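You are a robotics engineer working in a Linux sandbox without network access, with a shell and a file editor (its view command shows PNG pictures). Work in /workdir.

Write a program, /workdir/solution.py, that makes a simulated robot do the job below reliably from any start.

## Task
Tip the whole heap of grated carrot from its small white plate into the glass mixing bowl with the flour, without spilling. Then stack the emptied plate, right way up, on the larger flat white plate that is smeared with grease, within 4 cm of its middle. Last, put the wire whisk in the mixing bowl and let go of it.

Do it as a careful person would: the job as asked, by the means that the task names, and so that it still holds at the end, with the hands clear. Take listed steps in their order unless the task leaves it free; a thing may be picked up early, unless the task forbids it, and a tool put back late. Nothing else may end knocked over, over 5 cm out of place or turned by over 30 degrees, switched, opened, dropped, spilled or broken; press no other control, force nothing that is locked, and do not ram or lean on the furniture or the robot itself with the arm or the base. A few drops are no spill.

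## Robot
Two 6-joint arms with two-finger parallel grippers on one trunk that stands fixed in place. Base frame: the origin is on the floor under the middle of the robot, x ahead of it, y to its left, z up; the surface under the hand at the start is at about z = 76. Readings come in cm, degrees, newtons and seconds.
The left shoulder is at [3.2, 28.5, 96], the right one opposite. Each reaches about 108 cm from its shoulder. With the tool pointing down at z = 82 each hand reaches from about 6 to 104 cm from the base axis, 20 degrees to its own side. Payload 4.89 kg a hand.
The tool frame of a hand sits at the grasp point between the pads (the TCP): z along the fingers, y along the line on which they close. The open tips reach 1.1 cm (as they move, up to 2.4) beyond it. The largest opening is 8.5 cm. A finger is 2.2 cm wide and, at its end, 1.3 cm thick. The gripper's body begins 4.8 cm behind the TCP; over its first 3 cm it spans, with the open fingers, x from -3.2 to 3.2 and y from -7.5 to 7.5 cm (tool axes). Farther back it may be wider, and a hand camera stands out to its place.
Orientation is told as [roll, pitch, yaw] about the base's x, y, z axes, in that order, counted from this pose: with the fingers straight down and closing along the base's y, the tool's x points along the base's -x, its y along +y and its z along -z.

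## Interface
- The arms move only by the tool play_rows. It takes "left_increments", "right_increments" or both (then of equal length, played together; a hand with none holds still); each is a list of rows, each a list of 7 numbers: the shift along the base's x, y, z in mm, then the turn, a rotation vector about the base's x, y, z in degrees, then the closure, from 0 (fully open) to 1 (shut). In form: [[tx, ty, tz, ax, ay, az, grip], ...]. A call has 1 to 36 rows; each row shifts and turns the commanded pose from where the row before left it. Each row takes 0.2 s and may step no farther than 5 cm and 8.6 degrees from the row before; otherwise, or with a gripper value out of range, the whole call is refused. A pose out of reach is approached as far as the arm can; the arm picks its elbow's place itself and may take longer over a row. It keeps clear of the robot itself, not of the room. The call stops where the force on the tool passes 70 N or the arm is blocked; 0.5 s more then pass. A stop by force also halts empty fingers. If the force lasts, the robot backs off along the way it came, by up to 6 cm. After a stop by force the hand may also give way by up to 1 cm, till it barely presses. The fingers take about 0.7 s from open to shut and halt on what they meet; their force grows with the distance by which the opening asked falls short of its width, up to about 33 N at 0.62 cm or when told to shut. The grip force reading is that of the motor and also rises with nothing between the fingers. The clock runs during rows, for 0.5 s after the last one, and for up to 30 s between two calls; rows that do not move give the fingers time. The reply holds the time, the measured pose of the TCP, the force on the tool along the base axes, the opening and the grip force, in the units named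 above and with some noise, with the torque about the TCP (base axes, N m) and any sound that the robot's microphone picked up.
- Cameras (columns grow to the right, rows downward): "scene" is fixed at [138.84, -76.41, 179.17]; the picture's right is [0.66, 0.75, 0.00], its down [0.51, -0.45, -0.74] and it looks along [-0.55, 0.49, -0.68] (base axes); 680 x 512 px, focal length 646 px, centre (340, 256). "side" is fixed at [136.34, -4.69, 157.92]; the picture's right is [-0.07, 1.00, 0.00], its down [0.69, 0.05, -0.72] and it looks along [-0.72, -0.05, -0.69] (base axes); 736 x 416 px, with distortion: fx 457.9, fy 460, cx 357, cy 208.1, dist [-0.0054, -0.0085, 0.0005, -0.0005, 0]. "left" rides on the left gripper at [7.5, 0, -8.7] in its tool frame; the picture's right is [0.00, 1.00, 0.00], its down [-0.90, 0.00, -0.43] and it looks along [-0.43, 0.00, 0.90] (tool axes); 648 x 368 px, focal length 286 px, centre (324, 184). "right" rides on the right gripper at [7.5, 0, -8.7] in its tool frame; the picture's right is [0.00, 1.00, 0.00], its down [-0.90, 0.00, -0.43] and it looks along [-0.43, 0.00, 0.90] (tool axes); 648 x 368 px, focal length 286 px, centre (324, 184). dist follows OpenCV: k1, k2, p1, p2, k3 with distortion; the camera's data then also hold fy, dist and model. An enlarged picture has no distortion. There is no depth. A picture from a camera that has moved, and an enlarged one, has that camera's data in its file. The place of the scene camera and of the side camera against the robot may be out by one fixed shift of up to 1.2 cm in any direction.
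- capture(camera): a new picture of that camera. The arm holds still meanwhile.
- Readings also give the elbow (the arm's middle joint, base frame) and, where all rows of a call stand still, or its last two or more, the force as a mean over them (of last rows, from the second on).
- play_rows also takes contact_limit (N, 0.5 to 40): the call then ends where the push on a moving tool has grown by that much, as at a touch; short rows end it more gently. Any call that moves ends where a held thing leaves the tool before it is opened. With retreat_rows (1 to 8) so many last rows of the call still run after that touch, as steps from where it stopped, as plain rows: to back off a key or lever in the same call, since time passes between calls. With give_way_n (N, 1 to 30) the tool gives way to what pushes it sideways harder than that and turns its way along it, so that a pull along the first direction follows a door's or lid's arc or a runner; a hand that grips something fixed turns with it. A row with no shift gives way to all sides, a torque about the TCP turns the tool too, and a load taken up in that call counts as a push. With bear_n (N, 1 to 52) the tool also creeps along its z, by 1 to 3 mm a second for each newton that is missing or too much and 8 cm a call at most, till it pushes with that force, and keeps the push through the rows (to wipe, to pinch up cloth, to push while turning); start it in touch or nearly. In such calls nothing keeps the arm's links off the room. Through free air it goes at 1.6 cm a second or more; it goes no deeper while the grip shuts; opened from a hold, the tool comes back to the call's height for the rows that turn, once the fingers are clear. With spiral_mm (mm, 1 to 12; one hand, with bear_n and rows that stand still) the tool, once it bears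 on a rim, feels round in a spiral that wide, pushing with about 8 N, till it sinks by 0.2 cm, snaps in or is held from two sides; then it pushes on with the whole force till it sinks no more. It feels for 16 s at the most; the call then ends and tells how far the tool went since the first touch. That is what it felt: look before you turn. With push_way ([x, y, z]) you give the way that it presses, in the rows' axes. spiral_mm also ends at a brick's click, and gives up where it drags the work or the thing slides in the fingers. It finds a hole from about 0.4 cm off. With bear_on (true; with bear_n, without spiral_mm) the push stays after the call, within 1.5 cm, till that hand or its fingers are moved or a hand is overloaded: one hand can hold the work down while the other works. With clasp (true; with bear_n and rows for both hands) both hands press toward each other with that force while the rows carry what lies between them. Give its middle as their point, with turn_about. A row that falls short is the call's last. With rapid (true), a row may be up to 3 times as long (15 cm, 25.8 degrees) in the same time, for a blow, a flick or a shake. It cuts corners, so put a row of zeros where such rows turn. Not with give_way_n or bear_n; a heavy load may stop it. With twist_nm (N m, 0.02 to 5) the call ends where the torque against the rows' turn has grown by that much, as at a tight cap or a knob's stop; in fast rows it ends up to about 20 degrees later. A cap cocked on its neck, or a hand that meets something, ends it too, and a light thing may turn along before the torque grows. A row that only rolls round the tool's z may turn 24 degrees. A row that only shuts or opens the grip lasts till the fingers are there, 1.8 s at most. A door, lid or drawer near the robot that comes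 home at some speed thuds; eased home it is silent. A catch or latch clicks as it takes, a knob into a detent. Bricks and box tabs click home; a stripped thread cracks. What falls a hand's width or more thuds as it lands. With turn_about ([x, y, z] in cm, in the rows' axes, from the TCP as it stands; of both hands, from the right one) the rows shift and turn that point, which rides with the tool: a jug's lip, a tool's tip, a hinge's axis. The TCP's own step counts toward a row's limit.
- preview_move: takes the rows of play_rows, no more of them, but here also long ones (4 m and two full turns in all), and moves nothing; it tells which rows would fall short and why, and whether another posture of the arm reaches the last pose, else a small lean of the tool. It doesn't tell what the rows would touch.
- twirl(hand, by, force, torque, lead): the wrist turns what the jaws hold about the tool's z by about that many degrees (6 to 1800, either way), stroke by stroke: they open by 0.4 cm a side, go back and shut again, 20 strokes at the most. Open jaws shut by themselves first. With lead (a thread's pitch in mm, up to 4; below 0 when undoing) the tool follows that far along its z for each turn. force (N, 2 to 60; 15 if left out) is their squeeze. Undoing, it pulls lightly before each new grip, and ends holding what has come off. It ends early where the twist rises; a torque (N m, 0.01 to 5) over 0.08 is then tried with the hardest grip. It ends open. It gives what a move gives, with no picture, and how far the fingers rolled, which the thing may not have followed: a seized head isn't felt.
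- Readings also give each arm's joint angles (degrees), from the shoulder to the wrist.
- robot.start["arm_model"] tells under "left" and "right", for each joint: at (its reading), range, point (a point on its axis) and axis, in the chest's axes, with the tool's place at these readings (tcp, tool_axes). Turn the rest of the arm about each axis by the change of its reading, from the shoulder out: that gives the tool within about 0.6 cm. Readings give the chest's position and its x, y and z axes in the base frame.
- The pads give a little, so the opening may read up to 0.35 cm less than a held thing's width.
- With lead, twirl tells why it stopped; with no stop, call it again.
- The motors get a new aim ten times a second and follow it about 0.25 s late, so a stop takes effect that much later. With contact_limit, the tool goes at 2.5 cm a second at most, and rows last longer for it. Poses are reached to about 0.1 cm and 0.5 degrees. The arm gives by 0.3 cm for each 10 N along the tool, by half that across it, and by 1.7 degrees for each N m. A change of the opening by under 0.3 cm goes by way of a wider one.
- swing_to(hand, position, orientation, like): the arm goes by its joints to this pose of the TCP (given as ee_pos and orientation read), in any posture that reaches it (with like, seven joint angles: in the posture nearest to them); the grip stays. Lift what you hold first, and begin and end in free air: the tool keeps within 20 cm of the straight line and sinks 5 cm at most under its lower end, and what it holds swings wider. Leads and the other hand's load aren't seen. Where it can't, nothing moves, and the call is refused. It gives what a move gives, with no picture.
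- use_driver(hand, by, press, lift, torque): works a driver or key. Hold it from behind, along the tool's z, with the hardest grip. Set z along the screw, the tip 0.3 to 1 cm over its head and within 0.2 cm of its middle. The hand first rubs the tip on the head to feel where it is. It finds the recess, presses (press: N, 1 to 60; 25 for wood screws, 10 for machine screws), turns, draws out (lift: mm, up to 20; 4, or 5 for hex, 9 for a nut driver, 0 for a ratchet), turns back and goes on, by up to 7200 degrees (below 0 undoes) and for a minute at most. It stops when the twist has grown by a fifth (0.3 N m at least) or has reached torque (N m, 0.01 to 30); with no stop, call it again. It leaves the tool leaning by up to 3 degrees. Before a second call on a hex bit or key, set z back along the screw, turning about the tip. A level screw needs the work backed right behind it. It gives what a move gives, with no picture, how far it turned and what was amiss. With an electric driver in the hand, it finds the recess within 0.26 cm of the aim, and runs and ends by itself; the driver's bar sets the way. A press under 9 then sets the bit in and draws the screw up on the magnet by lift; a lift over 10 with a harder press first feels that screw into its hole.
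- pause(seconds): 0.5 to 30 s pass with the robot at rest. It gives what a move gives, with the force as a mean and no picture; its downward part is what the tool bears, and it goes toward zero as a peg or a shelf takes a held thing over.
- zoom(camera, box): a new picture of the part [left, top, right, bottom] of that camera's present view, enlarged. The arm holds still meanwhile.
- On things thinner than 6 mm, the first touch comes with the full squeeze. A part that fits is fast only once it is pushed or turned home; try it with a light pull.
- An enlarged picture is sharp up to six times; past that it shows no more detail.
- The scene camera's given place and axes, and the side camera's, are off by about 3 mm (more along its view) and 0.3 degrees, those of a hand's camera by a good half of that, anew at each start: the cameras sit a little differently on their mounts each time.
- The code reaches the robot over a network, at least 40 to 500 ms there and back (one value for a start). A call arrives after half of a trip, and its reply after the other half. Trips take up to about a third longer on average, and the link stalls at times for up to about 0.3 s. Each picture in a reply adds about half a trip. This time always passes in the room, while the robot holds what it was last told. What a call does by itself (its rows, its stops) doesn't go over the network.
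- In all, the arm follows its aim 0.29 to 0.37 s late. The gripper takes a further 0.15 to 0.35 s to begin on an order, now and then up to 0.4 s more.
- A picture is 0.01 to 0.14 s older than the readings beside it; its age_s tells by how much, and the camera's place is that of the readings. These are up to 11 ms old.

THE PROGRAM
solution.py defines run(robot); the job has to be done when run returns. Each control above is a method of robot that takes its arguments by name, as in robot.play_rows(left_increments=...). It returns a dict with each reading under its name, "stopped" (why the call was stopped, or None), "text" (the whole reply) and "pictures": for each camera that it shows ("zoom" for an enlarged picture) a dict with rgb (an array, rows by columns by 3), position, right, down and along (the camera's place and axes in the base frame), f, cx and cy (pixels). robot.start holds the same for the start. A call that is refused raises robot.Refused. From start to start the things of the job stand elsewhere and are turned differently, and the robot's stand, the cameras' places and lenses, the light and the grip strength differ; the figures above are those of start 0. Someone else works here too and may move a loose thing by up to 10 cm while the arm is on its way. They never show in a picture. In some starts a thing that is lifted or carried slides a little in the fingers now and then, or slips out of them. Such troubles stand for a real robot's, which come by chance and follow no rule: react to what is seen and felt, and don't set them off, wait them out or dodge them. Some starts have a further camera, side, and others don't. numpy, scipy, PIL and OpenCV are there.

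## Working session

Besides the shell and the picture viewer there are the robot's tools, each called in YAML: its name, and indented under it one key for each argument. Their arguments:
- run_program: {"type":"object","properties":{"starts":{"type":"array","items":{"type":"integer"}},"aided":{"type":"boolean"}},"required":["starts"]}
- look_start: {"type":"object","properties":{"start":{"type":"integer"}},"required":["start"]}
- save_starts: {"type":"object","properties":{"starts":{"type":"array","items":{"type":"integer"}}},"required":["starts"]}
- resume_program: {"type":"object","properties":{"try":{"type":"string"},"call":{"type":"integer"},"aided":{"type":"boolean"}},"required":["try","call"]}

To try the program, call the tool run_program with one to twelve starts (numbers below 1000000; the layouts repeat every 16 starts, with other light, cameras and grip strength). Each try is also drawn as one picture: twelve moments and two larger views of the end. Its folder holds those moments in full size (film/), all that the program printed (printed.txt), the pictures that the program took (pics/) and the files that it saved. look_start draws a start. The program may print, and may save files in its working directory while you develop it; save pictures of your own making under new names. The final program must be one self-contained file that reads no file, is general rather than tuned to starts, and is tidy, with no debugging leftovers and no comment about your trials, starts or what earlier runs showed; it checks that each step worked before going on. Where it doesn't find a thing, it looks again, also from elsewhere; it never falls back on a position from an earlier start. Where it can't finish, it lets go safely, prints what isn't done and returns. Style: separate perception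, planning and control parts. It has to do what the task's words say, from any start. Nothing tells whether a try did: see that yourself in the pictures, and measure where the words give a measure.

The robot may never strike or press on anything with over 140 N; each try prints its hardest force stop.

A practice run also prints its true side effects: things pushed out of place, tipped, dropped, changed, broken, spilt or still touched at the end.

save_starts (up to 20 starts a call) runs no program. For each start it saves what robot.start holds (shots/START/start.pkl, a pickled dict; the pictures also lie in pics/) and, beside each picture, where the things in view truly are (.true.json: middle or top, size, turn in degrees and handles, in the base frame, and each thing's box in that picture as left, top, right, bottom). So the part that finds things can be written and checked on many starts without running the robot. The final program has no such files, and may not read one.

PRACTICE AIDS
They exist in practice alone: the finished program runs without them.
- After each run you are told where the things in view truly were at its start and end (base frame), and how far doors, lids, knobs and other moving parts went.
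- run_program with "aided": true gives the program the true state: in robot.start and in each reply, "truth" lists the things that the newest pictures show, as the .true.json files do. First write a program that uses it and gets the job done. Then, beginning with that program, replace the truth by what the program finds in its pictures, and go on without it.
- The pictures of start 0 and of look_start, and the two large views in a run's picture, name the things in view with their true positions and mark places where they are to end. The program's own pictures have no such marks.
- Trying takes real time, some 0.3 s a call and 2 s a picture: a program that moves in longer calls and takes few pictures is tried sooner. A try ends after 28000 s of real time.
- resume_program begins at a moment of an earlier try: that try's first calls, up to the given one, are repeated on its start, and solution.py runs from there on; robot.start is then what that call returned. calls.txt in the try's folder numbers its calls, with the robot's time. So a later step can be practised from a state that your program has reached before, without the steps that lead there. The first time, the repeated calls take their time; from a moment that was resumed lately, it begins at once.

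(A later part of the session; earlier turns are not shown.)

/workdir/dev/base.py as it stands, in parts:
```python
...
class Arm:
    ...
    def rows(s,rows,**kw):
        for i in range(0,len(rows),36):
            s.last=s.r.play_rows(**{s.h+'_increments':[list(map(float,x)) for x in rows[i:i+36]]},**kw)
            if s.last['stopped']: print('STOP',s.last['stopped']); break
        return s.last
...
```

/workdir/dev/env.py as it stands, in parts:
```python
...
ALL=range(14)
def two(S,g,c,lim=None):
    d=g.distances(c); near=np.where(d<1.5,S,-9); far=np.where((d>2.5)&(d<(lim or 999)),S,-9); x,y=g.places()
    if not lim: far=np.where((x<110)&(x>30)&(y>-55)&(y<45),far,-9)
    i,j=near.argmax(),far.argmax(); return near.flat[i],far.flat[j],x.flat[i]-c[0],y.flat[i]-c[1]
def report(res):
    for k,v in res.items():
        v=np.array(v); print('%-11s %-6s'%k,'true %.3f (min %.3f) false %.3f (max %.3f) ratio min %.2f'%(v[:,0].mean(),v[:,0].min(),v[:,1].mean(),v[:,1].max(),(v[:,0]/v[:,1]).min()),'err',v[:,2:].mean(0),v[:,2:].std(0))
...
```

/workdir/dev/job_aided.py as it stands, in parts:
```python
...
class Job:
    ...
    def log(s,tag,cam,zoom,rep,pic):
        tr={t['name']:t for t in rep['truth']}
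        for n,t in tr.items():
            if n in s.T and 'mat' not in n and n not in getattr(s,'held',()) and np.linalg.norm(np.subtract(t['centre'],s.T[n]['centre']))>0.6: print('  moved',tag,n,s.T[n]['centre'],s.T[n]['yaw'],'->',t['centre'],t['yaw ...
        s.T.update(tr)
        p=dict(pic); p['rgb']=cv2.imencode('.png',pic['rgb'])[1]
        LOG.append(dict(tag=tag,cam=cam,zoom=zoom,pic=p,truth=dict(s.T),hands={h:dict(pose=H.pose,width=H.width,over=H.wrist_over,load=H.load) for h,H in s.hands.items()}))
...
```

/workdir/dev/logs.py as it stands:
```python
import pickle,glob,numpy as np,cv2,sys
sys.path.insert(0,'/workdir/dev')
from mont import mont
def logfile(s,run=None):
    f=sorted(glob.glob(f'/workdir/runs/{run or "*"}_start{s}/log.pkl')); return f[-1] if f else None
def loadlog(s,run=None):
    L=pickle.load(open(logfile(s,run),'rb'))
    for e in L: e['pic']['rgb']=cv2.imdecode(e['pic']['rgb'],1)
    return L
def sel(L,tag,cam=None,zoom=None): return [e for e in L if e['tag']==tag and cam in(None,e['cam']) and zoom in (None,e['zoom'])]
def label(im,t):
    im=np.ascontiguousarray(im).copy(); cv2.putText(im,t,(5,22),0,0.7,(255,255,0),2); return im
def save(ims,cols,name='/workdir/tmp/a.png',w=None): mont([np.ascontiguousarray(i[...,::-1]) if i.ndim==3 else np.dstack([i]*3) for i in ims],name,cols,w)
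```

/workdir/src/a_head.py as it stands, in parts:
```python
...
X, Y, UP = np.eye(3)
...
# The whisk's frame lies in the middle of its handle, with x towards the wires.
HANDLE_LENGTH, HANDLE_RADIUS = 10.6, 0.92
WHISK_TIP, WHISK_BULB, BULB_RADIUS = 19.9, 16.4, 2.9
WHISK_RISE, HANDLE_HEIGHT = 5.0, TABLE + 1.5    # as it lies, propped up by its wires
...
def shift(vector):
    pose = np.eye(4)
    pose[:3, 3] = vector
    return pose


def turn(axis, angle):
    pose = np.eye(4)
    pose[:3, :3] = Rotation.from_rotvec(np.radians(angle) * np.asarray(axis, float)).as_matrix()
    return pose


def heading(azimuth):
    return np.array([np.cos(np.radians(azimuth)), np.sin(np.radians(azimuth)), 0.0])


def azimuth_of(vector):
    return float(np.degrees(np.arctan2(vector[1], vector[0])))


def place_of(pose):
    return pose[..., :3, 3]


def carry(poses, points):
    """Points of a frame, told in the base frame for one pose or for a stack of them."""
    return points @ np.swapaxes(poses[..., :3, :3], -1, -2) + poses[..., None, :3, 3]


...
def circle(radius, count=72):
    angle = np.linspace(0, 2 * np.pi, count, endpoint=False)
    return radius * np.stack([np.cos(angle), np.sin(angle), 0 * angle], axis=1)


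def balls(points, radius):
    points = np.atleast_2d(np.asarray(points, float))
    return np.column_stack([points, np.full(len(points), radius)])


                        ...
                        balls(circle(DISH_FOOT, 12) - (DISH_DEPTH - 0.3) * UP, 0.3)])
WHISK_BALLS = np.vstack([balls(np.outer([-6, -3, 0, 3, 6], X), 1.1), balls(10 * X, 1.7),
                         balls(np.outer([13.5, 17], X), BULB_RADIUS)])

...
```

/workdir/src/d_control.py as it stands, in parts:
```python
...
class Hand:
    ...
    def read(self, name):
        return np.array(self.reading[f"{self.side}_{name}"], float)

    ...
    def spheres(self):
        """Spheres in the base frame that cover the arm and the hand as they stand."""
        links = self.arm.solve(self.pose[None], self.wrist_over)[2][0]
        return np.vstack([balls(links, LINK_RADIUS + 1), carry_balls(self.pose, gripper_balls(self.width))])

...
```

```bash
cd /workdir; cat > src/b_see.py <<'E'


# ======================================================================================
# Perception: outlines of known size, found where the lines of several pictures agree
# ======================================================================================

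FAINTEST_LINE = 0.002       # in the logarithm of brightness
BALL_SKIN = np.array([way for way in product((-1, 0, 1), repeat=3) if any(way)], float)
BALL_SKIN /= np.linalg.norm(BALL_SKIN, axis=1, keepdims=True)


def camera_pose(picture):
    pose = shift(picture["position"])
    pose[:3, :3] = np.column_stack([picture["right"], picture["down"], picture["along"]])
    return pose


def skins(spheres):
    """A cloud of points on the surface of each sphere."""
    return spheres[:, None, :3] + spheres[:, None, 3:] * BALL_SKIN


class Grid:
    """A square raster around the origin of a pose: columns go along its x, rows along its y."""

    def __init__(self, pose, reach, cell):
        self.pose, self.cell, self.half = pose, cell, int(np.ceil(reach / cell))
        self.size = 2 * self.half + 1
        self.x, self.y = np.meshgrid(*[cell * np.arange(-self.half, self.half + 1)] * 2)
        self.radius = np.hypot(self.x, self.y)

    def place(self, index):
        return carry(self.pose, np.array([[self.x.flat[index], self.y.flat[index], 0.0]]))[0]

    def peaks(self, scores, count, within=np.inf, apart=3.0):
        """The best places that lie apart from each other, as (score, place)."""
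        scores = np.where(self.radius <= within, scores, -1.0)
        for _ in range(count):
            index = scores.argmax()
            yield float(scores.flat[index]), self.place(index)
            scores[np.hypot(self.x - self.x.flat[index], self.y - self.y.flat[index]) < apart] = -1.0


class View:
    """One picture with its camera, less the parts that the given clouds of points hide."""

    def __init__(self, picture, blockers=()):
        pose = camera_pose(picture)
        lens = np.array([[picture["f"], 0, picture["cx"] - 0.5],
                         [0, picture["f"], picture["cy"] - 0.5], [0, 0, 1]])
        self.eye, self.focal, self.matrix = place_of(pose), picture["f"], lens @ pose[:3, :3].T
        self.log = np.log(picture["rgb"].astype(np.float32) + 12)
        self.grey = self.log.mean(axis=2)
        self.clear = np.ones(self.grey.shape, np.uint8)
        for cloud in blockers:
            pixels, depth = self.project(cloud)
            if (depth > 1).mean() > 0.7:
                outline = cv2.convexHull(np.clip(pixels[depth > 1], -3e4, 3e4).astype(np.int32))
                cv2.fillConvexPoly(self.clear, outline, 0)

    def project(self, points):
        ray = (points - self.eye) @ self.matrix.T
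        return ray[..., :2] / np.maximum(ray[..., 2:], 1e-3), ray[..., 2]

    def plan(self, image, grid):
        """The image as it falls on the grid, and where the grid is in sight."""
        stride = grid.cell * self.focal / np.linalg.norm(place_of(grid.pose) - self.eye)
        if stride > 1.5:
            image = cv2.GaussianBlur(image, (0, 0), 0.35 * stride)
        warp = self.matrix @ np.column_stack([grid.cell * grid.pose[:3, :2], grid.place(0) - self.eye])
        size, flags, steps = (grid.size, grid.size), cv2.WARP_INVERSE_MAP, np.arange(grid.size)
        ahead = warp[2, 0] * steps + warp[2, 1] * steps[:, None] + warp[2, 2] > 1
        sight = cv2.warpPerspective(self.clear, warp, size, flags=flags | cv2.INTER_NEAREST) * ahead
        return (cv2.warpPerspective(image, warp, size, flags=flags | cv2.INTER_LINEAR,
                                    borderMode=cv2.BORDER_REPLICATE), sight.astype(np.float32))


class Lines:
    """For each place of a grid and each direction: how much a line stands out there.

    The filters are long and thin, so a faint outline shows even where stripes cross it.
    """

    def __init__(self, views, grid, directions, length, surround=1.5):
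        self.grid, self.directions = grid, directions
        size = fft.next_fast_len(grid.size + 16)
        u, v = np.meshgrid(*[2 * np.pi * fft.fftfreq(size).astype(np.float32)] * 2)
        bands = []
        for angle in np.arange(directions, dtype=np.float32) * np.float32(np.pi / directions):
            across, along = u * np.cos(angle) + v * np.sin(angle), v * np.cos(angle) - u * np.sin(angle)
            bands.append(np.maximum(across, 0) ** 1.5 * np.exp(-(across ** 2 + (length * along) ** 2) / 2))
        box = (2 * int(1.2 * surround / grid.cell) + 1,) * 2
        self.strength = np.zeros((directions, grid.size, grid.size), np.float32)
        self.sight = np.zeros((grid.size, grid.size), np.float32)
        for view in views:
            image, sight = view.plan(view.grey, grid)
            sight = cv2.erode(sight, np.ones((5, 5)))
            if not sight.any():
                continue
            spectrum = fft.fft2(np.pad(image, (0, size - grid.size), mode="edge"))
            for plane, band in zip(self.strength, bands):
                energy = np.abs(fft.ifft2(spectrum * band))[:grid.size, :grid.size]
                usual = cv2.blur(cv2.blur(energy, box), box)
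                excess = sight * (energy - usual) / (energy + usual + FAINTEST_LINE)
                plane += excess - sight * (excess.sum() / sight.sum())
            self.sight += sight

    def along(self, offsets, normals, doubt=0.5):
        """The mean strength along an outline, for each place of its origin."""
        total, sight = np.zeros((2, *self.sight.shape), np.float32)
        for (x, y), normal in zip(offsets[:, :2] / self.grid.cell, normals):
            plane = self.strength[round(normal / 180 * self.directions) % self.directions]
            back = np.float32([[1, 0, -x], [0, 1, -y]])
            total += cv2.warpAffine(plane, back, total.shape)
            sight += cv2.warpAffine(self.sight, back, total.shape)
        return total / (sight + doubt * len(offsets))

    def ring(self, radius):
        count = 2 * self.directions
        return self.along(circle(radius, count), np.arange(count) * 360 / count)
E
python3 - <<'E'
s=open('/workdir/dev/env.py').read()
s=s.replace("    d=g.distances(c); near","    x,y=g.x+g.pose[0,3],g.y+g.pose[1,3]; d=np.hypot(x-c[0],y-c[1]); near").replace("; x,y=g.places()","")
s+='''
def true_whisk(e):
    t=e['truth']['whisk']; yaw=(t['yaw']+90)%180-90; c=np.array(t['centre'])-6.6*heading(yaw)
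    return shift([c[0],c[1],HANDLE_HEIGHT])@turn(UP,yaw)@turn(Y,-WHISK_RISE)
def lev(c,z): return shift([c[0],c[1],z])
def rgbplan(v,g): 
    im,ok=v.plan(v.log,g); return np.clip((np.exp(im)-12)*(0.4+0.6*ok[...,None]),0,255).astype(np.uint8)
'''
open('/workdir/dev/env.py','w').write(s)
E
cat > /tmp/x.py <<'E'
exec(open('/workdir/dev/env.py').read())
ims=[]
for s in (3,6,9):
    L=loadlog(s); W=true_whisk(L[0])
    for e in [sel(L,'scan','left')[0],sel(L,'scan','left')[1],sel(L,'bowl1','right',False)[0],sel(L,'whisk_look','left',True)[0],sel(L,'whisk_hover','left')[0],sel(L,'whisk_ready','left')[0]]:
        g=Grid(W@shift(6*X),16,0.05); im=rgbplan(view(e),g)
        for x in (-5.3,5.3,19.9): 
            for y in (-0.92,0.92): cv2.circle(im,(int(g.half+(x-6)/.05),int(g.half+y/.05)),2,(255,0,0),-1)
        ims.append(im[g.half-100:g.half+100])
save([ims[i+6*j] for i in range(6) for j in range(3)],3)
E
time python3 /tmp/x.py
```

```text
real	0m2.804s
user	0m2.714s
sys	0m0.324s
```

View /workdir/tmp/a.png

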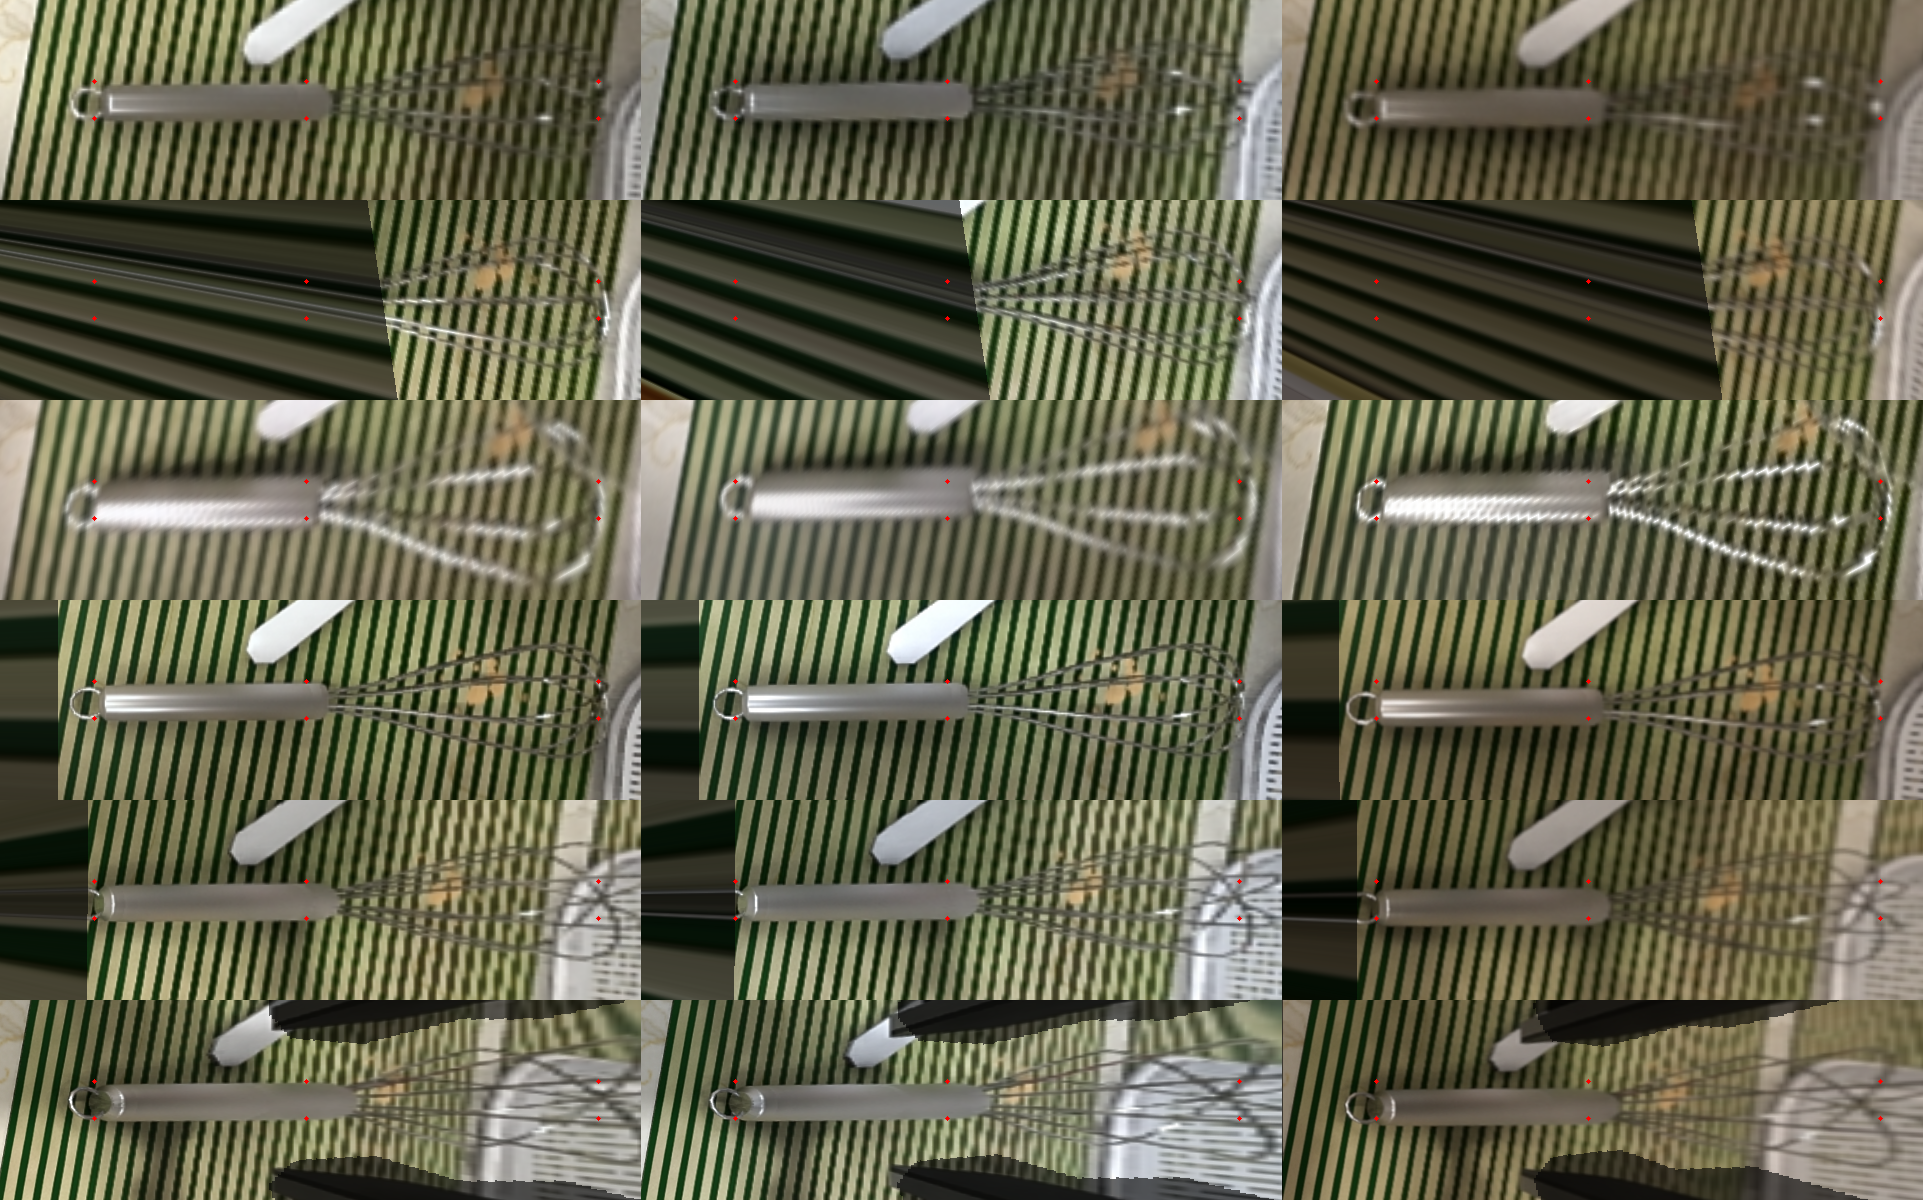

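```bash
cd /workdir; python3 - <<'E'
s=open('/workdir/src/a_head.py').read()
s=s.replace("HANDLE_LENGTH, HANDLE_RADIUS = 10.6, 0.92","HANDLE_LENGTH, HANDLE_RADIUS = 11.1, 0.92").replace("19.9, 16.4, 2.9","19.5, 15.8, 2.9")
s=s.replace("balls(np.outer([-6, -3, 0, 3, 6], X), 1.1), balls(10 * X, 1.7),","balls(np.outer([-6.5, -3, 0, 3, 6], X), 1.1), balls(9.5 * X, 1.7),").replace("[13.5, 17]","[13, 16.6]")
open('/workdir/src/a_head.py','w').write(s)
s=open('/workdir/dev/env.py').read()
s=s.replace("c=np.array(t['centre'])-6.6*heading(yaw)","c=np.array(t['centre'])-5.95*heading(yaw)+0.12*heading(yaw+90)")
open('/workdir/dev/env.py','w').write(s)
E
cat > /tmp/x.py <<'E'
exec(open('/workdir/dev/env.py').read())
def parts():
    xs=np.linspace(-4.5,4.5,7); E=np.array([[x,y,90] for x in xs for y in(-0.92,0.92)])
    I=np.array([[x,0,a] for x in np.linspace(-4.5,4.5,5) for a in (-45,-30,-15,0,15,30,45)])
    F=np.array([[x,s*(0.15+(x-5.6)*k),90+s*np.degrees(np.arctan(k))] for x in (7,9,11,13) for s in(-1,1) for k in (0.26,0.12)])
    N=np.array([[x,y,90] for x in (-7.5,-8.5,7.0) for y in(-0.92,0.92)])
    return E,I,F,N
sets={'scan':scanviews,'look':lambda L:sel(L,'whisk_look','left',False)[:1],'hover':lambda L:sel(L,'whisk_hover','left')[:1],'R':lambda L:sel(L,'bowl1','right',False),'ready':lambda L:sel(L,'whisk_ready','left')[:1]}
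combos={'E':(1,0,0,0),'I':(0,-1,0,0),'F':(0,0,1,0),'EI':(1,-1,0,0),'EIF':(1,-1,1,0),'EIFN':(1,-1,1,-.3)}
res={}; where={}
for s in (0,3,6,9,11):
    L=loadlog(s); W=true_whisk(L[0]); c=place_of(W)
    for n,f in sets.items():
        V=[view(e) for e in f(L)]; g=Grid(lev(c,77.6),28,0.17); ln=Lines(V,g,24,4)
        best={k:[] for k in combos}
        for az in np.arange(0,360,7.5):
            M=[ln.along(carry(turn(UP,az),P*[1,1,0]),P[:,2]+az) for P in parts()]
            for k,w in combos.items(): best[k].append(sum(a*m for a,m in zip(w,M)))
        for k in combos:
            B=np.array(best[k]); ok=np.abs((np.arange(0,360,7.5)+11+180)%360-180)<12
            A=B[ok].max(0); near=np.where((np.abs(g.x)<2.5)&(np.abs(g.y+0.19*g.x)<0.8),A,-9); i=near.argmax()
            far=np.where(g.radius<16,np.maximum(B[~ok].max(0)*((g.radius>3)|(k[-1] in 'FN')),np.where(g.radius>4,A,-9)),-9); j=far.argmax()
            res.setdefault((n,k),[]).append((near.flat[i],far.flat[j],*((g.place(i)-c)@W[:3,:2]))); where[n,k]=(round(g.x.flat[j]),round(g.y.flat[j]),int(B.reshape(48,-1)[:,j].argmax()*7.5))
report(res); print({k:v for k,v in where.items() if k[1] in('EIF','EIFN')})
E
time python3 /tmp/x.py
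```

```text
scan        E      true 0.213 (min 0.193) false 0.329 (max 0.389) ratio min 0.56 err [-1.91 -0.06] [0.55 0.12]
scan        I      true 0.325 (min 0.269) false 0.275 (max 0.288) ratio min 0.98 err [ 0.22 -0.03] [0.26 0.19]
scan        F      true 0.239 (min 0.222) false 0.224 (max 0.241) ratio min 0.92 err [0.4  0.46] [0.43 0.18]
scan        EI     true 0.501 (min 0.435) false 0.424 (max 0.486) ratio min 1.15 err [0.08 0.01] [0.37 0.13]
scan        EIF    true 0.704 (min 0.636) false 0.532 (max 0.630) ratio min 1.28 err [ 0.33 -0.04] [0.27 0.09]
scan        EIFN   true 0.693 (min 0.633) false 0.512 (max 0.582) ratio min 1.25 err [ 0.16 -0.07] [0.24 0.1 ]
look        E      true 0.292 (min 0.266) false 0.362 (max 0.370) ratio min 0.74 err [ 0.26 -0.05] [0.34 0.11]
look        I      true 0.187 (min 0.175) false 0.312 (max 0.325) ratio min 0.58 err [0.2  0.07] [0.47 0.09]
look        F      true 0.243 (min 0.197) false 0.231 (max 0.244) ratio min 0.85 err [1.52 0.02] [0.87 0.52]
look        EI     true 0.471 (min 0.450) false 0.482 (max 0.500) ratio min 0.91 err [ 0.09 -0.05] [0.24 0.11]
look        EIF    true 0.617 (min 0.576) false 0.575 (max 0.595) ratio min 1.01 err [0.3  0.09] [0.15 0.18]
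look        EIFN   true 0.658 (min 0.635) false 0.583 (max 0.609) ratio min 1.07 err [0.17 0.03] [0.14 0.2 ]
hover       E      true 0.315 (min 0.295) false 0.397 (max 0.408) ratio min 0.76 err [0.69 0.06] [0.26 0.1 ]
hover       I      true 0.206 (min 0.191) false 0.301 (max 0.307) ratio min 0.63 err [0.48 0.06] [0.48 0.1 ]
hover       F      true 0.147 (min 0.110) false 0.256 (max 0.261) ratio min 0.43 err [ 0.05 -0.06] [1.29 0.24]
hover       EI     true 0.514 (min 0.509) false 0.494 (max 0.516) ratio min 1.00 err [0.17 0.07] [0.3  0.07]
hover       EIF    true 0.630 (min 0.593) false 0.560 (max 0.582) ratio min 1.04 err [0.66 0.02] [0.45 0.12]
hover       EIFN   true 0.631 (min 0.570) false 0.570 (max 0.592) ratio min 1.02 err [0.45 0.05] [0.55 0.1 ]
R           E      true 0.200 (min 0.190) false 0.268 (max 0.285) ratio min 0.68 err [-1.   -0.68] [1.6  0.11]
R           I      true 0.262 (min 0.248) false 0.265 (max 0.282) ratio min 0.97 err [ 0.12 -0.22] [0.3  0.14]
R           F      true 0.226 (min 0.200) false 0.219 (max 0.237) ratio min 0.95 err [-0.87  0.1 ] [0.43 0.37]
R           EI     true 0.402 (min 0.358) false 0.387 (max 0.403) ratio min 0.93 err [ 0.42 -0.34] [0.66 0.14]
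R           EIF    true 0.535 (min 0.460) false 0.468 (max 0.489) ratio min 1.06 err [-0.68 -0.52] [0.67 0.1 ]
R           EIFN   true 0.533 (min 0.468) false 0.465 (max 0.497) ratio min 1.06 err [-0.91 -0.42] [0.69 0.06]
ready       E      true 0.314 (min 0.304) false 0.307 (max 0.326) ratio min 1.00 err [-2.32  0.07] [0.14 0.1 ]
ready       I      true 0.211 (min 0.203) false 0.249 (max 0.275) ratio min 0.75 err [1.38 0.03] [0.84 0.13]
ready       F      true 0.169 (min 0.135) false 0.287 (max 0.292) ratio min 0.46 err [0.7  0.34] [1.66 0.15]
ready       EI     true 0.484 (min 0.469) false 0.421 (max 0.437) ratio min 1.12 err [-1.53  0.08] [0.74 0.08]
ready       EIF    true 0.528 (min 0.500) false 0.500 (max 0.517) ratio min 0.99 err [0.51 0.06] [1.88 0.1 ]
ready       EIFN   true 0.543 (min 0.492) false 0.499 (max 0.517) ratio min 0.96 err [-1.73  0.08] [0.29 0.11]
{('scan', 'EIF'): (0, 0, 352), ('scan', 'EIFN'): (0, 0, 345), ('look', 'EIF'): (-8, 4, 82), ('look', 'EIFN'): (4, -5, 135), ('hover', 'EIF'): (5, -7, 135), ('hover', 'EIFN'): (5, -7, 135), ('R', 'EIF'): (4, -1, 7), ('R', 'EIFN'): (4, -1, 7), ('ready', 'EIF'): (-1, 0, 345), ('ready', 'EIFN'): (-4, 1, 172)}
real	1m10.387s
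user	1m52.471s
sys	0m15.734s
```

```bash
cd /workdir; cat > /tmp/x.py <<'E'
exec(open('/workdir/dev/env.py').read())
ims=[];rows={}
for s in ALL:
    L=loadlog(s); W=true_whisk(L[0]); c=place_of(W)
    for n,e in [('start',sel(L,'start','left')[0]),('scan',sel(L,'scan','left')[0]),('R',sel(L,'bowl1','right',False)),('look',sel(L,'whisk_look','left',False)),('hover',sel(L,'whisk_hover','left')),('scene',sel(L,'start','scene'))]:
        if isinstance(e,list):
            if not e: continue
            e=e[0]
        v=view(e); g=Grid(W,22,0.15); im,ok=v.plan(v.log,g); f=np.dstack([im.mean(2),im[...,0]-im[...,1],im[...,2]-im[...,1]])
        m=lambda x0,x1,y0,y1:f[(g.x>x0)&(g.x<x1)&(g.y>y0)&(g.y<y1)].mean(0)
        if ok[g.half,g.half]==0: continue
        h=m(-5,5,-.6,.6); rows.setdefault(n,[]).append(np.r_[h-m(-5,1,-2.8,-1.5),h-m(-5,5,1.5,2.8),h-m(-14,-11,-3,3)])
        if s in(6,9) and n!='start':
            st=f[...,2]-0.5*f[...,1]-0.4*f[...,0]; st=cv2.GaussianBlur(st,(0,0),2.5); st-=np.median(st[ok>0]); ims.append(np.clip(128+st*250*ok,0,255).astype(np.uint8))
for n,r in rows.items(): r=np.array(r); print(n,len(r),r.mean(0),r.std(0))
save(ims,5)
E
time python3 /tmp/x.py
```

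```text
start 14 [ 0.36  0.04  0.29  0.39  0.02  0.25 -0.54  0.01 -0.  ] [0.21 0.03 0.04 0.19 0.03 0.04 0.09 0.   0.01]
scan 14 [ 0.29  0.08  0.34  0.45  0.04  0.3  -0.41  0.03  0.04] [0.19 0.05 0.07 0.16 0.04 0.05 0.33 0.04 0.12]
R 13 [ 0.9   0.04  0.28  0.5   0.01  0.18  0.07 -0.03  0.05] [0.18 0.02 0.03 0.14 0.01 0.04 0.12 0.01 0.02]
look 13 [0.39 0.14 0.36 0.64 0.1  0.34 0.06 0.11 0.15] [0.07 0.04 0.04 0.13 0.04 0.04 0.19 0.05 0.05]
hover 13 [0.51 0.17 0.37 0.34 0.14 0.36 0.44 0.23 0.34] [0.06 0.04 0.03 0.08 0.05 0.05 0.2  0.11 0.08]
scene 14 [ 0.5   0.02  0.25  0.38  0.01  0.19 -0.38 -0.01 -0.01] [0.57 0.04 0.12 0.47 0.03 0.13 0.37 0.02 0.06]
real	0m6.292s
user	0m6.185s
sys	0m0.232s
```

View /workdir/tmp/a.png

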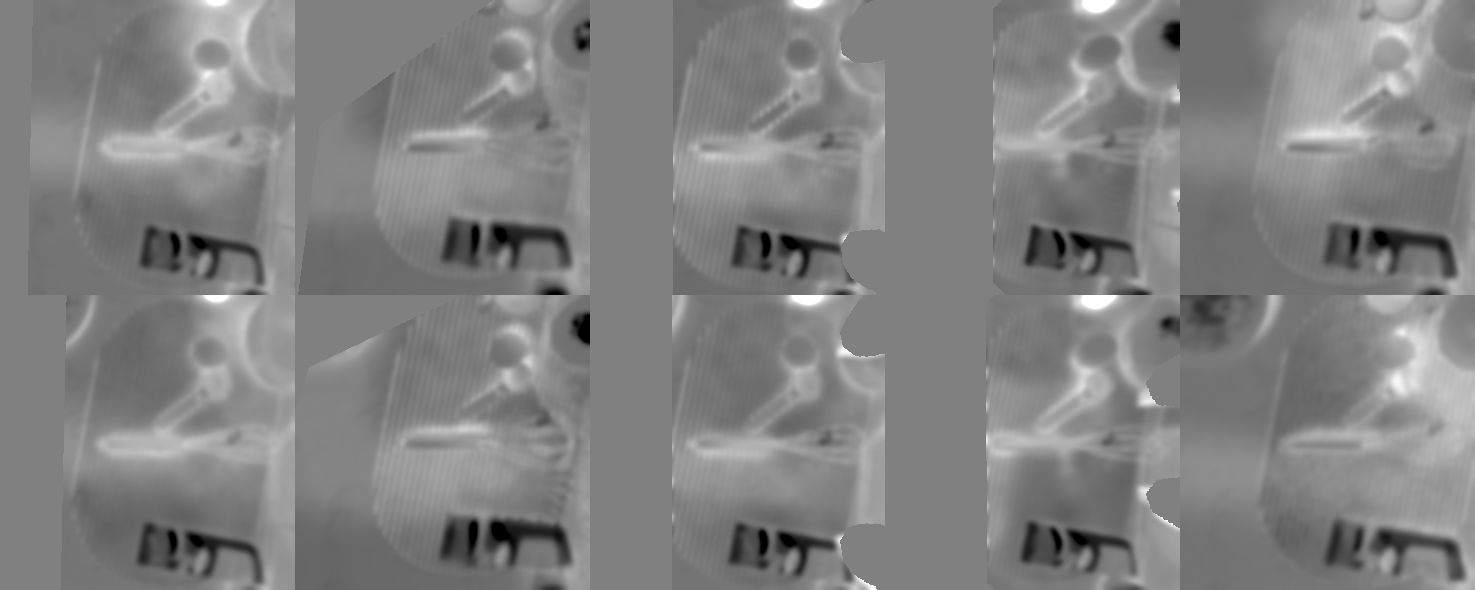

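```bash
cd /workdir; cat > dev/w.py <<'E'
def strokes(xs, ys, normals):
    return np.array(list(product(xs, ys, normals)), float)
HANDLE_SIDES = strokes(np.linspace(-4.5, 4.5, 7), (-HANDLE_RADIUS, HANDLE_RADIUS), [90])
HANDLE_ACROSS = strokes(np.linspace(-4.5, 4.5, 5), [0], (-45, -22, 0, 22, 45))
WIRES = np.array([[x, slope * (x - 5.0), 90 + np.degrees(np.arctan(slope))] for x in (7.5, 9, 10.5, 12, 13.5) for slope in (-0.27, -0.11, 0.11, 0.27)])
def follow(ln,S,az): return ln.along(carry(turn(UP,az),S*[1,1,0]),S[:,2]+az)
def tones(views,g):
    T=0;W=0
    for v in views:
        im,ok=v.plan(v.log,g)
        if ok.sum()<100: continue
        f=np.dstack([im.mean(2),im[...,2]-im[...,:2].mean(2)]); vis=f[ok>0]; ref=np.median(vis[vis[:,0]>=np.percentile(vis[:,0],80)],axis=0)
        T=T+ok[...,None]*(f-ref); W=W+ok
    return (T/(W[...,None]+1e-3)).astype(np.float32),W
def steel(T,g,az):
    k=Grid(turn(UP,0),1.8,g.cell); a=np.radians(az); x=k.x*np.cos(a)+k.y*np.sin(a); y=k.y*np.cos(a)-k.x*np.sin(a)
    b=((abs(x)<1.6)&(abs(y)<0.55)).astype(np.float32); M=cv2.filter2D(T,-1,b/b.sum())
    at=lambda im,x,y: cv2.warpAffine(im,np.float32([[1,0,-(x*np.cos(a)-y*np.sin(a))/g.cell],[0,1,-(x*np.sin(a)+y*np.cos(a))/g.cell]]),(g.size,g.size))
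    side=[M-at(M,0,s*1.9) for s in(-1,1)]
    c=np.minimum(*[np.clip(np.maximum(d[...,1]/0.25,-d[...,0]/0.4),-0.3,1) for d in side])
    white=np.clip((M[...,0]+0.25)/0.3,0,1); tint=np.clip((abs(M[...,1])-0.12)/0.15,0,1)
    return [sum(at(m,x,0) for x in(-3.8,0,3.8))/3 for m in (c,white,tint)]
E
cat > /tmp/x.py <<'E'
exec(open('/workdir/dev/env.py').read()); exec(open('/workdir/dev/w.py').read())
sets={'scan':scanviews,'look':lambda L:sel(L,'whisk_look','left',False)[:1],'lookz':lambda L:sel(L,'whisk_look','left',True)[:1],'hover':lambda L:sel(L,'whisk_hover','left')[:1],'R':lambda L:sel(L,'bowl1','right',False),'ready':lambda L:sel(L,'whisk_ready','left')[:1]}
res={}
for s in (0,3,4,6,9,11,12):
    L=loadlog(s); W=true_whisk(L[0]); c=place_of(W)
    spoon=shift(carry(W,np.array([[5.0,-4.7,0]]))[0]*[1,1,0]+77.5*UP)
    cands={'true':W,'rev':lev(c,77.5)@turn(UP,169)@turn(Y,-5),'spoon':spoon@turn(UP,-49)@turn(Y,-5),'spoonr':spoon@turn(UP,131)@turn(Y,-5)}
    for n,f in sets.items():
        V=[view(e) for e in f(L)]; T,_=tones(V,g0:=Grid(lev(c,77.6),22,0.17))
        for k,P in cands.items():
            az=azimuth_of(P[:3,0]); near=np.hypot(g0.x+c[0]-P[0,3],g0.y+c[1]-P[1,3])<1.2; C,Wh,Ti=steel(T,g0,az); i=np.where(near,C,-9).argmax()
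            g=Grid(P@shift(4.5*X),12,0.11); ln=Lines(V,g,36,8); l2=Lines(V,g,8,4); best=None; near=(abs(g.x+4.5)<1.6)&(abs(g.y)<0.9)
            for a in (-4,-2,0,2,4):
                E,I,F=follow(ln,HANDLE_SIDES,a),-follow(l2,HANDLE_ACROSS,a),follow(ln,WIRES,a); S=np.where(near,E+I+F,-9); j=S.argmax()
                if best is None or S.flat[j]>best[0]: best=(S.flat[j],E.flat[j],I.flat[j],F.flat[j],C.flat[i],Wh.flat[i],Ti.flat[i],g.x.flat[j]+4.5,g.y.flat[j],a)
            res.setdefault((n,k),[]).append(best)
print('S E I F C white tint dx dy a')
for k,v in res.items(): v=np.array(v); print('%-6s %-6s'%k,v.mean(0),v.std(0)[[0,3,5,7,8,9]])
E
time python3 /tmp/x.py
```

```text
S E I F C white tint dx dy a
scan   true   [ 1.05  0.24  0.54  0.26  0.88  0.    0.    0.1   0.   -0.86] [0.09 0.03 0.   0.21 0.13 0.99]
scan   rev    [ 0.78  0.22  0.51  0.05  0.88  0.    0.   -0.5  -0.03  0.57] [0.06 0.02 0.   0.48 0.1  0.9 ]
scan   spoon  [ 0.52  0.34  0.18  0.    0.86  0.12  0.07  0.85 -0.16  1.43] [0.12 0.02 0.08 0.48 0.1  1.4 ]
scan   spoonr [ 0.49  0.31  0.14  0.05  0.86  0.12  0.07 -1.02  0.02  4.  ] [0.06 0.02 0.08 0.38 0.15 0.  ]
look   true   [1.01 0.31 0.43 0.27 0.98 0.08 0.   0.46 0.03 0.  ] [0.1  0.04 0.05 0.64 0.11 0.  ]
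look   rev    [ 0.84  0.32  0.45  0.07  0.98  0.08  0.   -1.2  -0.03  0.  ] [0.04 0.04 0.05 0.28 0.11 0.  ]
look   spoon  [ 0.65  0.41  0.26 -0.02  1.    0.66  0.    1.23  0.08  0.86] [0.06 0.02 0.08 0.64 0.1  0.99]
look   spoonr [ 0.76  0.44  0.24  0.09  1.    0.66  0.   -0.89 -0.09  2.  ] [0.05 0.01 0.08 0.61 0.11 0.  ]
lookz  true   [1.16 0.37 0.46 0.33 0.96 0.1  0.   0.15 0.02 0.  ] [0.07 0.03 0.06 0.33 0.11 0.  ]
lookz  rev    [ 0.95  0.39  0.47  0.08  0.96  0.1   0.   -1.03 -0.02  0.  ] [0.04 0.03 0.06 0.34 0.11 0.  ]
lookz  spoon  [ 0.69  0.45  0.25 -0.01  0.99  0.68  0.    1.48  0.08  1.14] [0.05 0.02 0.06 0.08 0.1  0.99]
lookz  spoonr [ 0.81  0.48  0.23  0.09  0.99  0.68  0.   -0.86 -0.09  2.  ] [0.03 0.01 0.06 0.61 0.11 0.  ]
hover  true   [ 1.1   0.41  0.52  0.17  0.97  0.    0.    0.15  0.02 -0.29] [0.02 0.04 0.   0.18 0.11 0.7 ]
hover  rev    [ 1.04  0.43  0.53  0.07  0.97  0.    0.   -0.7  -0.02  0.  ] [0.05 0.04 0.   0.64 0.11 0.  ]
hover  spoon  [ 0.65  0.38  0.27  0.    1.    0.24  0.    0.29 -0.14  1.43] [0.03 0.02 0.11 0.97 0.1  0.9 ]
hover  spoonr [ 0.75  0.44  0.29  0.03  1.    0.24  0.   -0.36  0.09  4.  ] [0.05 0.02 0.11 0.33 0.12 0.  ]
R      true   [ 0.73  0.18  0.35  0.2   0.72  0.49  0.   -0.26 -0.64  2.86] [0.05 0.02 0.09 0.64 0.11 0.99]
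R      rev    [0.45 0.19 0.24 0.02 0.72 0.49 0.   1.17 0.69 3.43] [0.03 0.01 0.09 0.67 0.25 1.4 ]
R      spoon  [ 0.49  0.32  0.16  0.01  0.96  0.51  0.22  0.78 -0.17  2.  ] [0.04 0.02 0.06 0.4  0.15 1.51]
R      spoonr [ 0.42  0.22  0.15  0.05  0.96  0.51  0.22 -1.3   0.09  4.  ] [0.02 0.02 0.06 0.2  0.16 0.  ]
ready  true   [ 1.12  0.35  0.48  0.3   0.88  0.    0.    0.57 -0.02 -0.29] [0.09 0.05 0.   0.8  0.12 0.7 ]
ready  rev    [0.96 0.37 0.5  0.09 0.88 0.   0.   0.15 0.   0.  ] [0.1  0.01 0.   0.32 0.12 0.  ]
ready  spoon  [ 0.38  0.24  0.15 -0.01  0.61  0.3   0.    0.62 -0.28  3.43] [0.03 0.02 0.04 0.43 0.17 1.4 ]
ready  spoonr [0.34 0.18 0.1  0.06 0.61 0.3  0.   0.05 0.6  4.  ] [0.1  0.02 0.04 0.48 0.13 0.  ]
real	0m39.425s
user	0m39.379s
sys	0m0.188s
```

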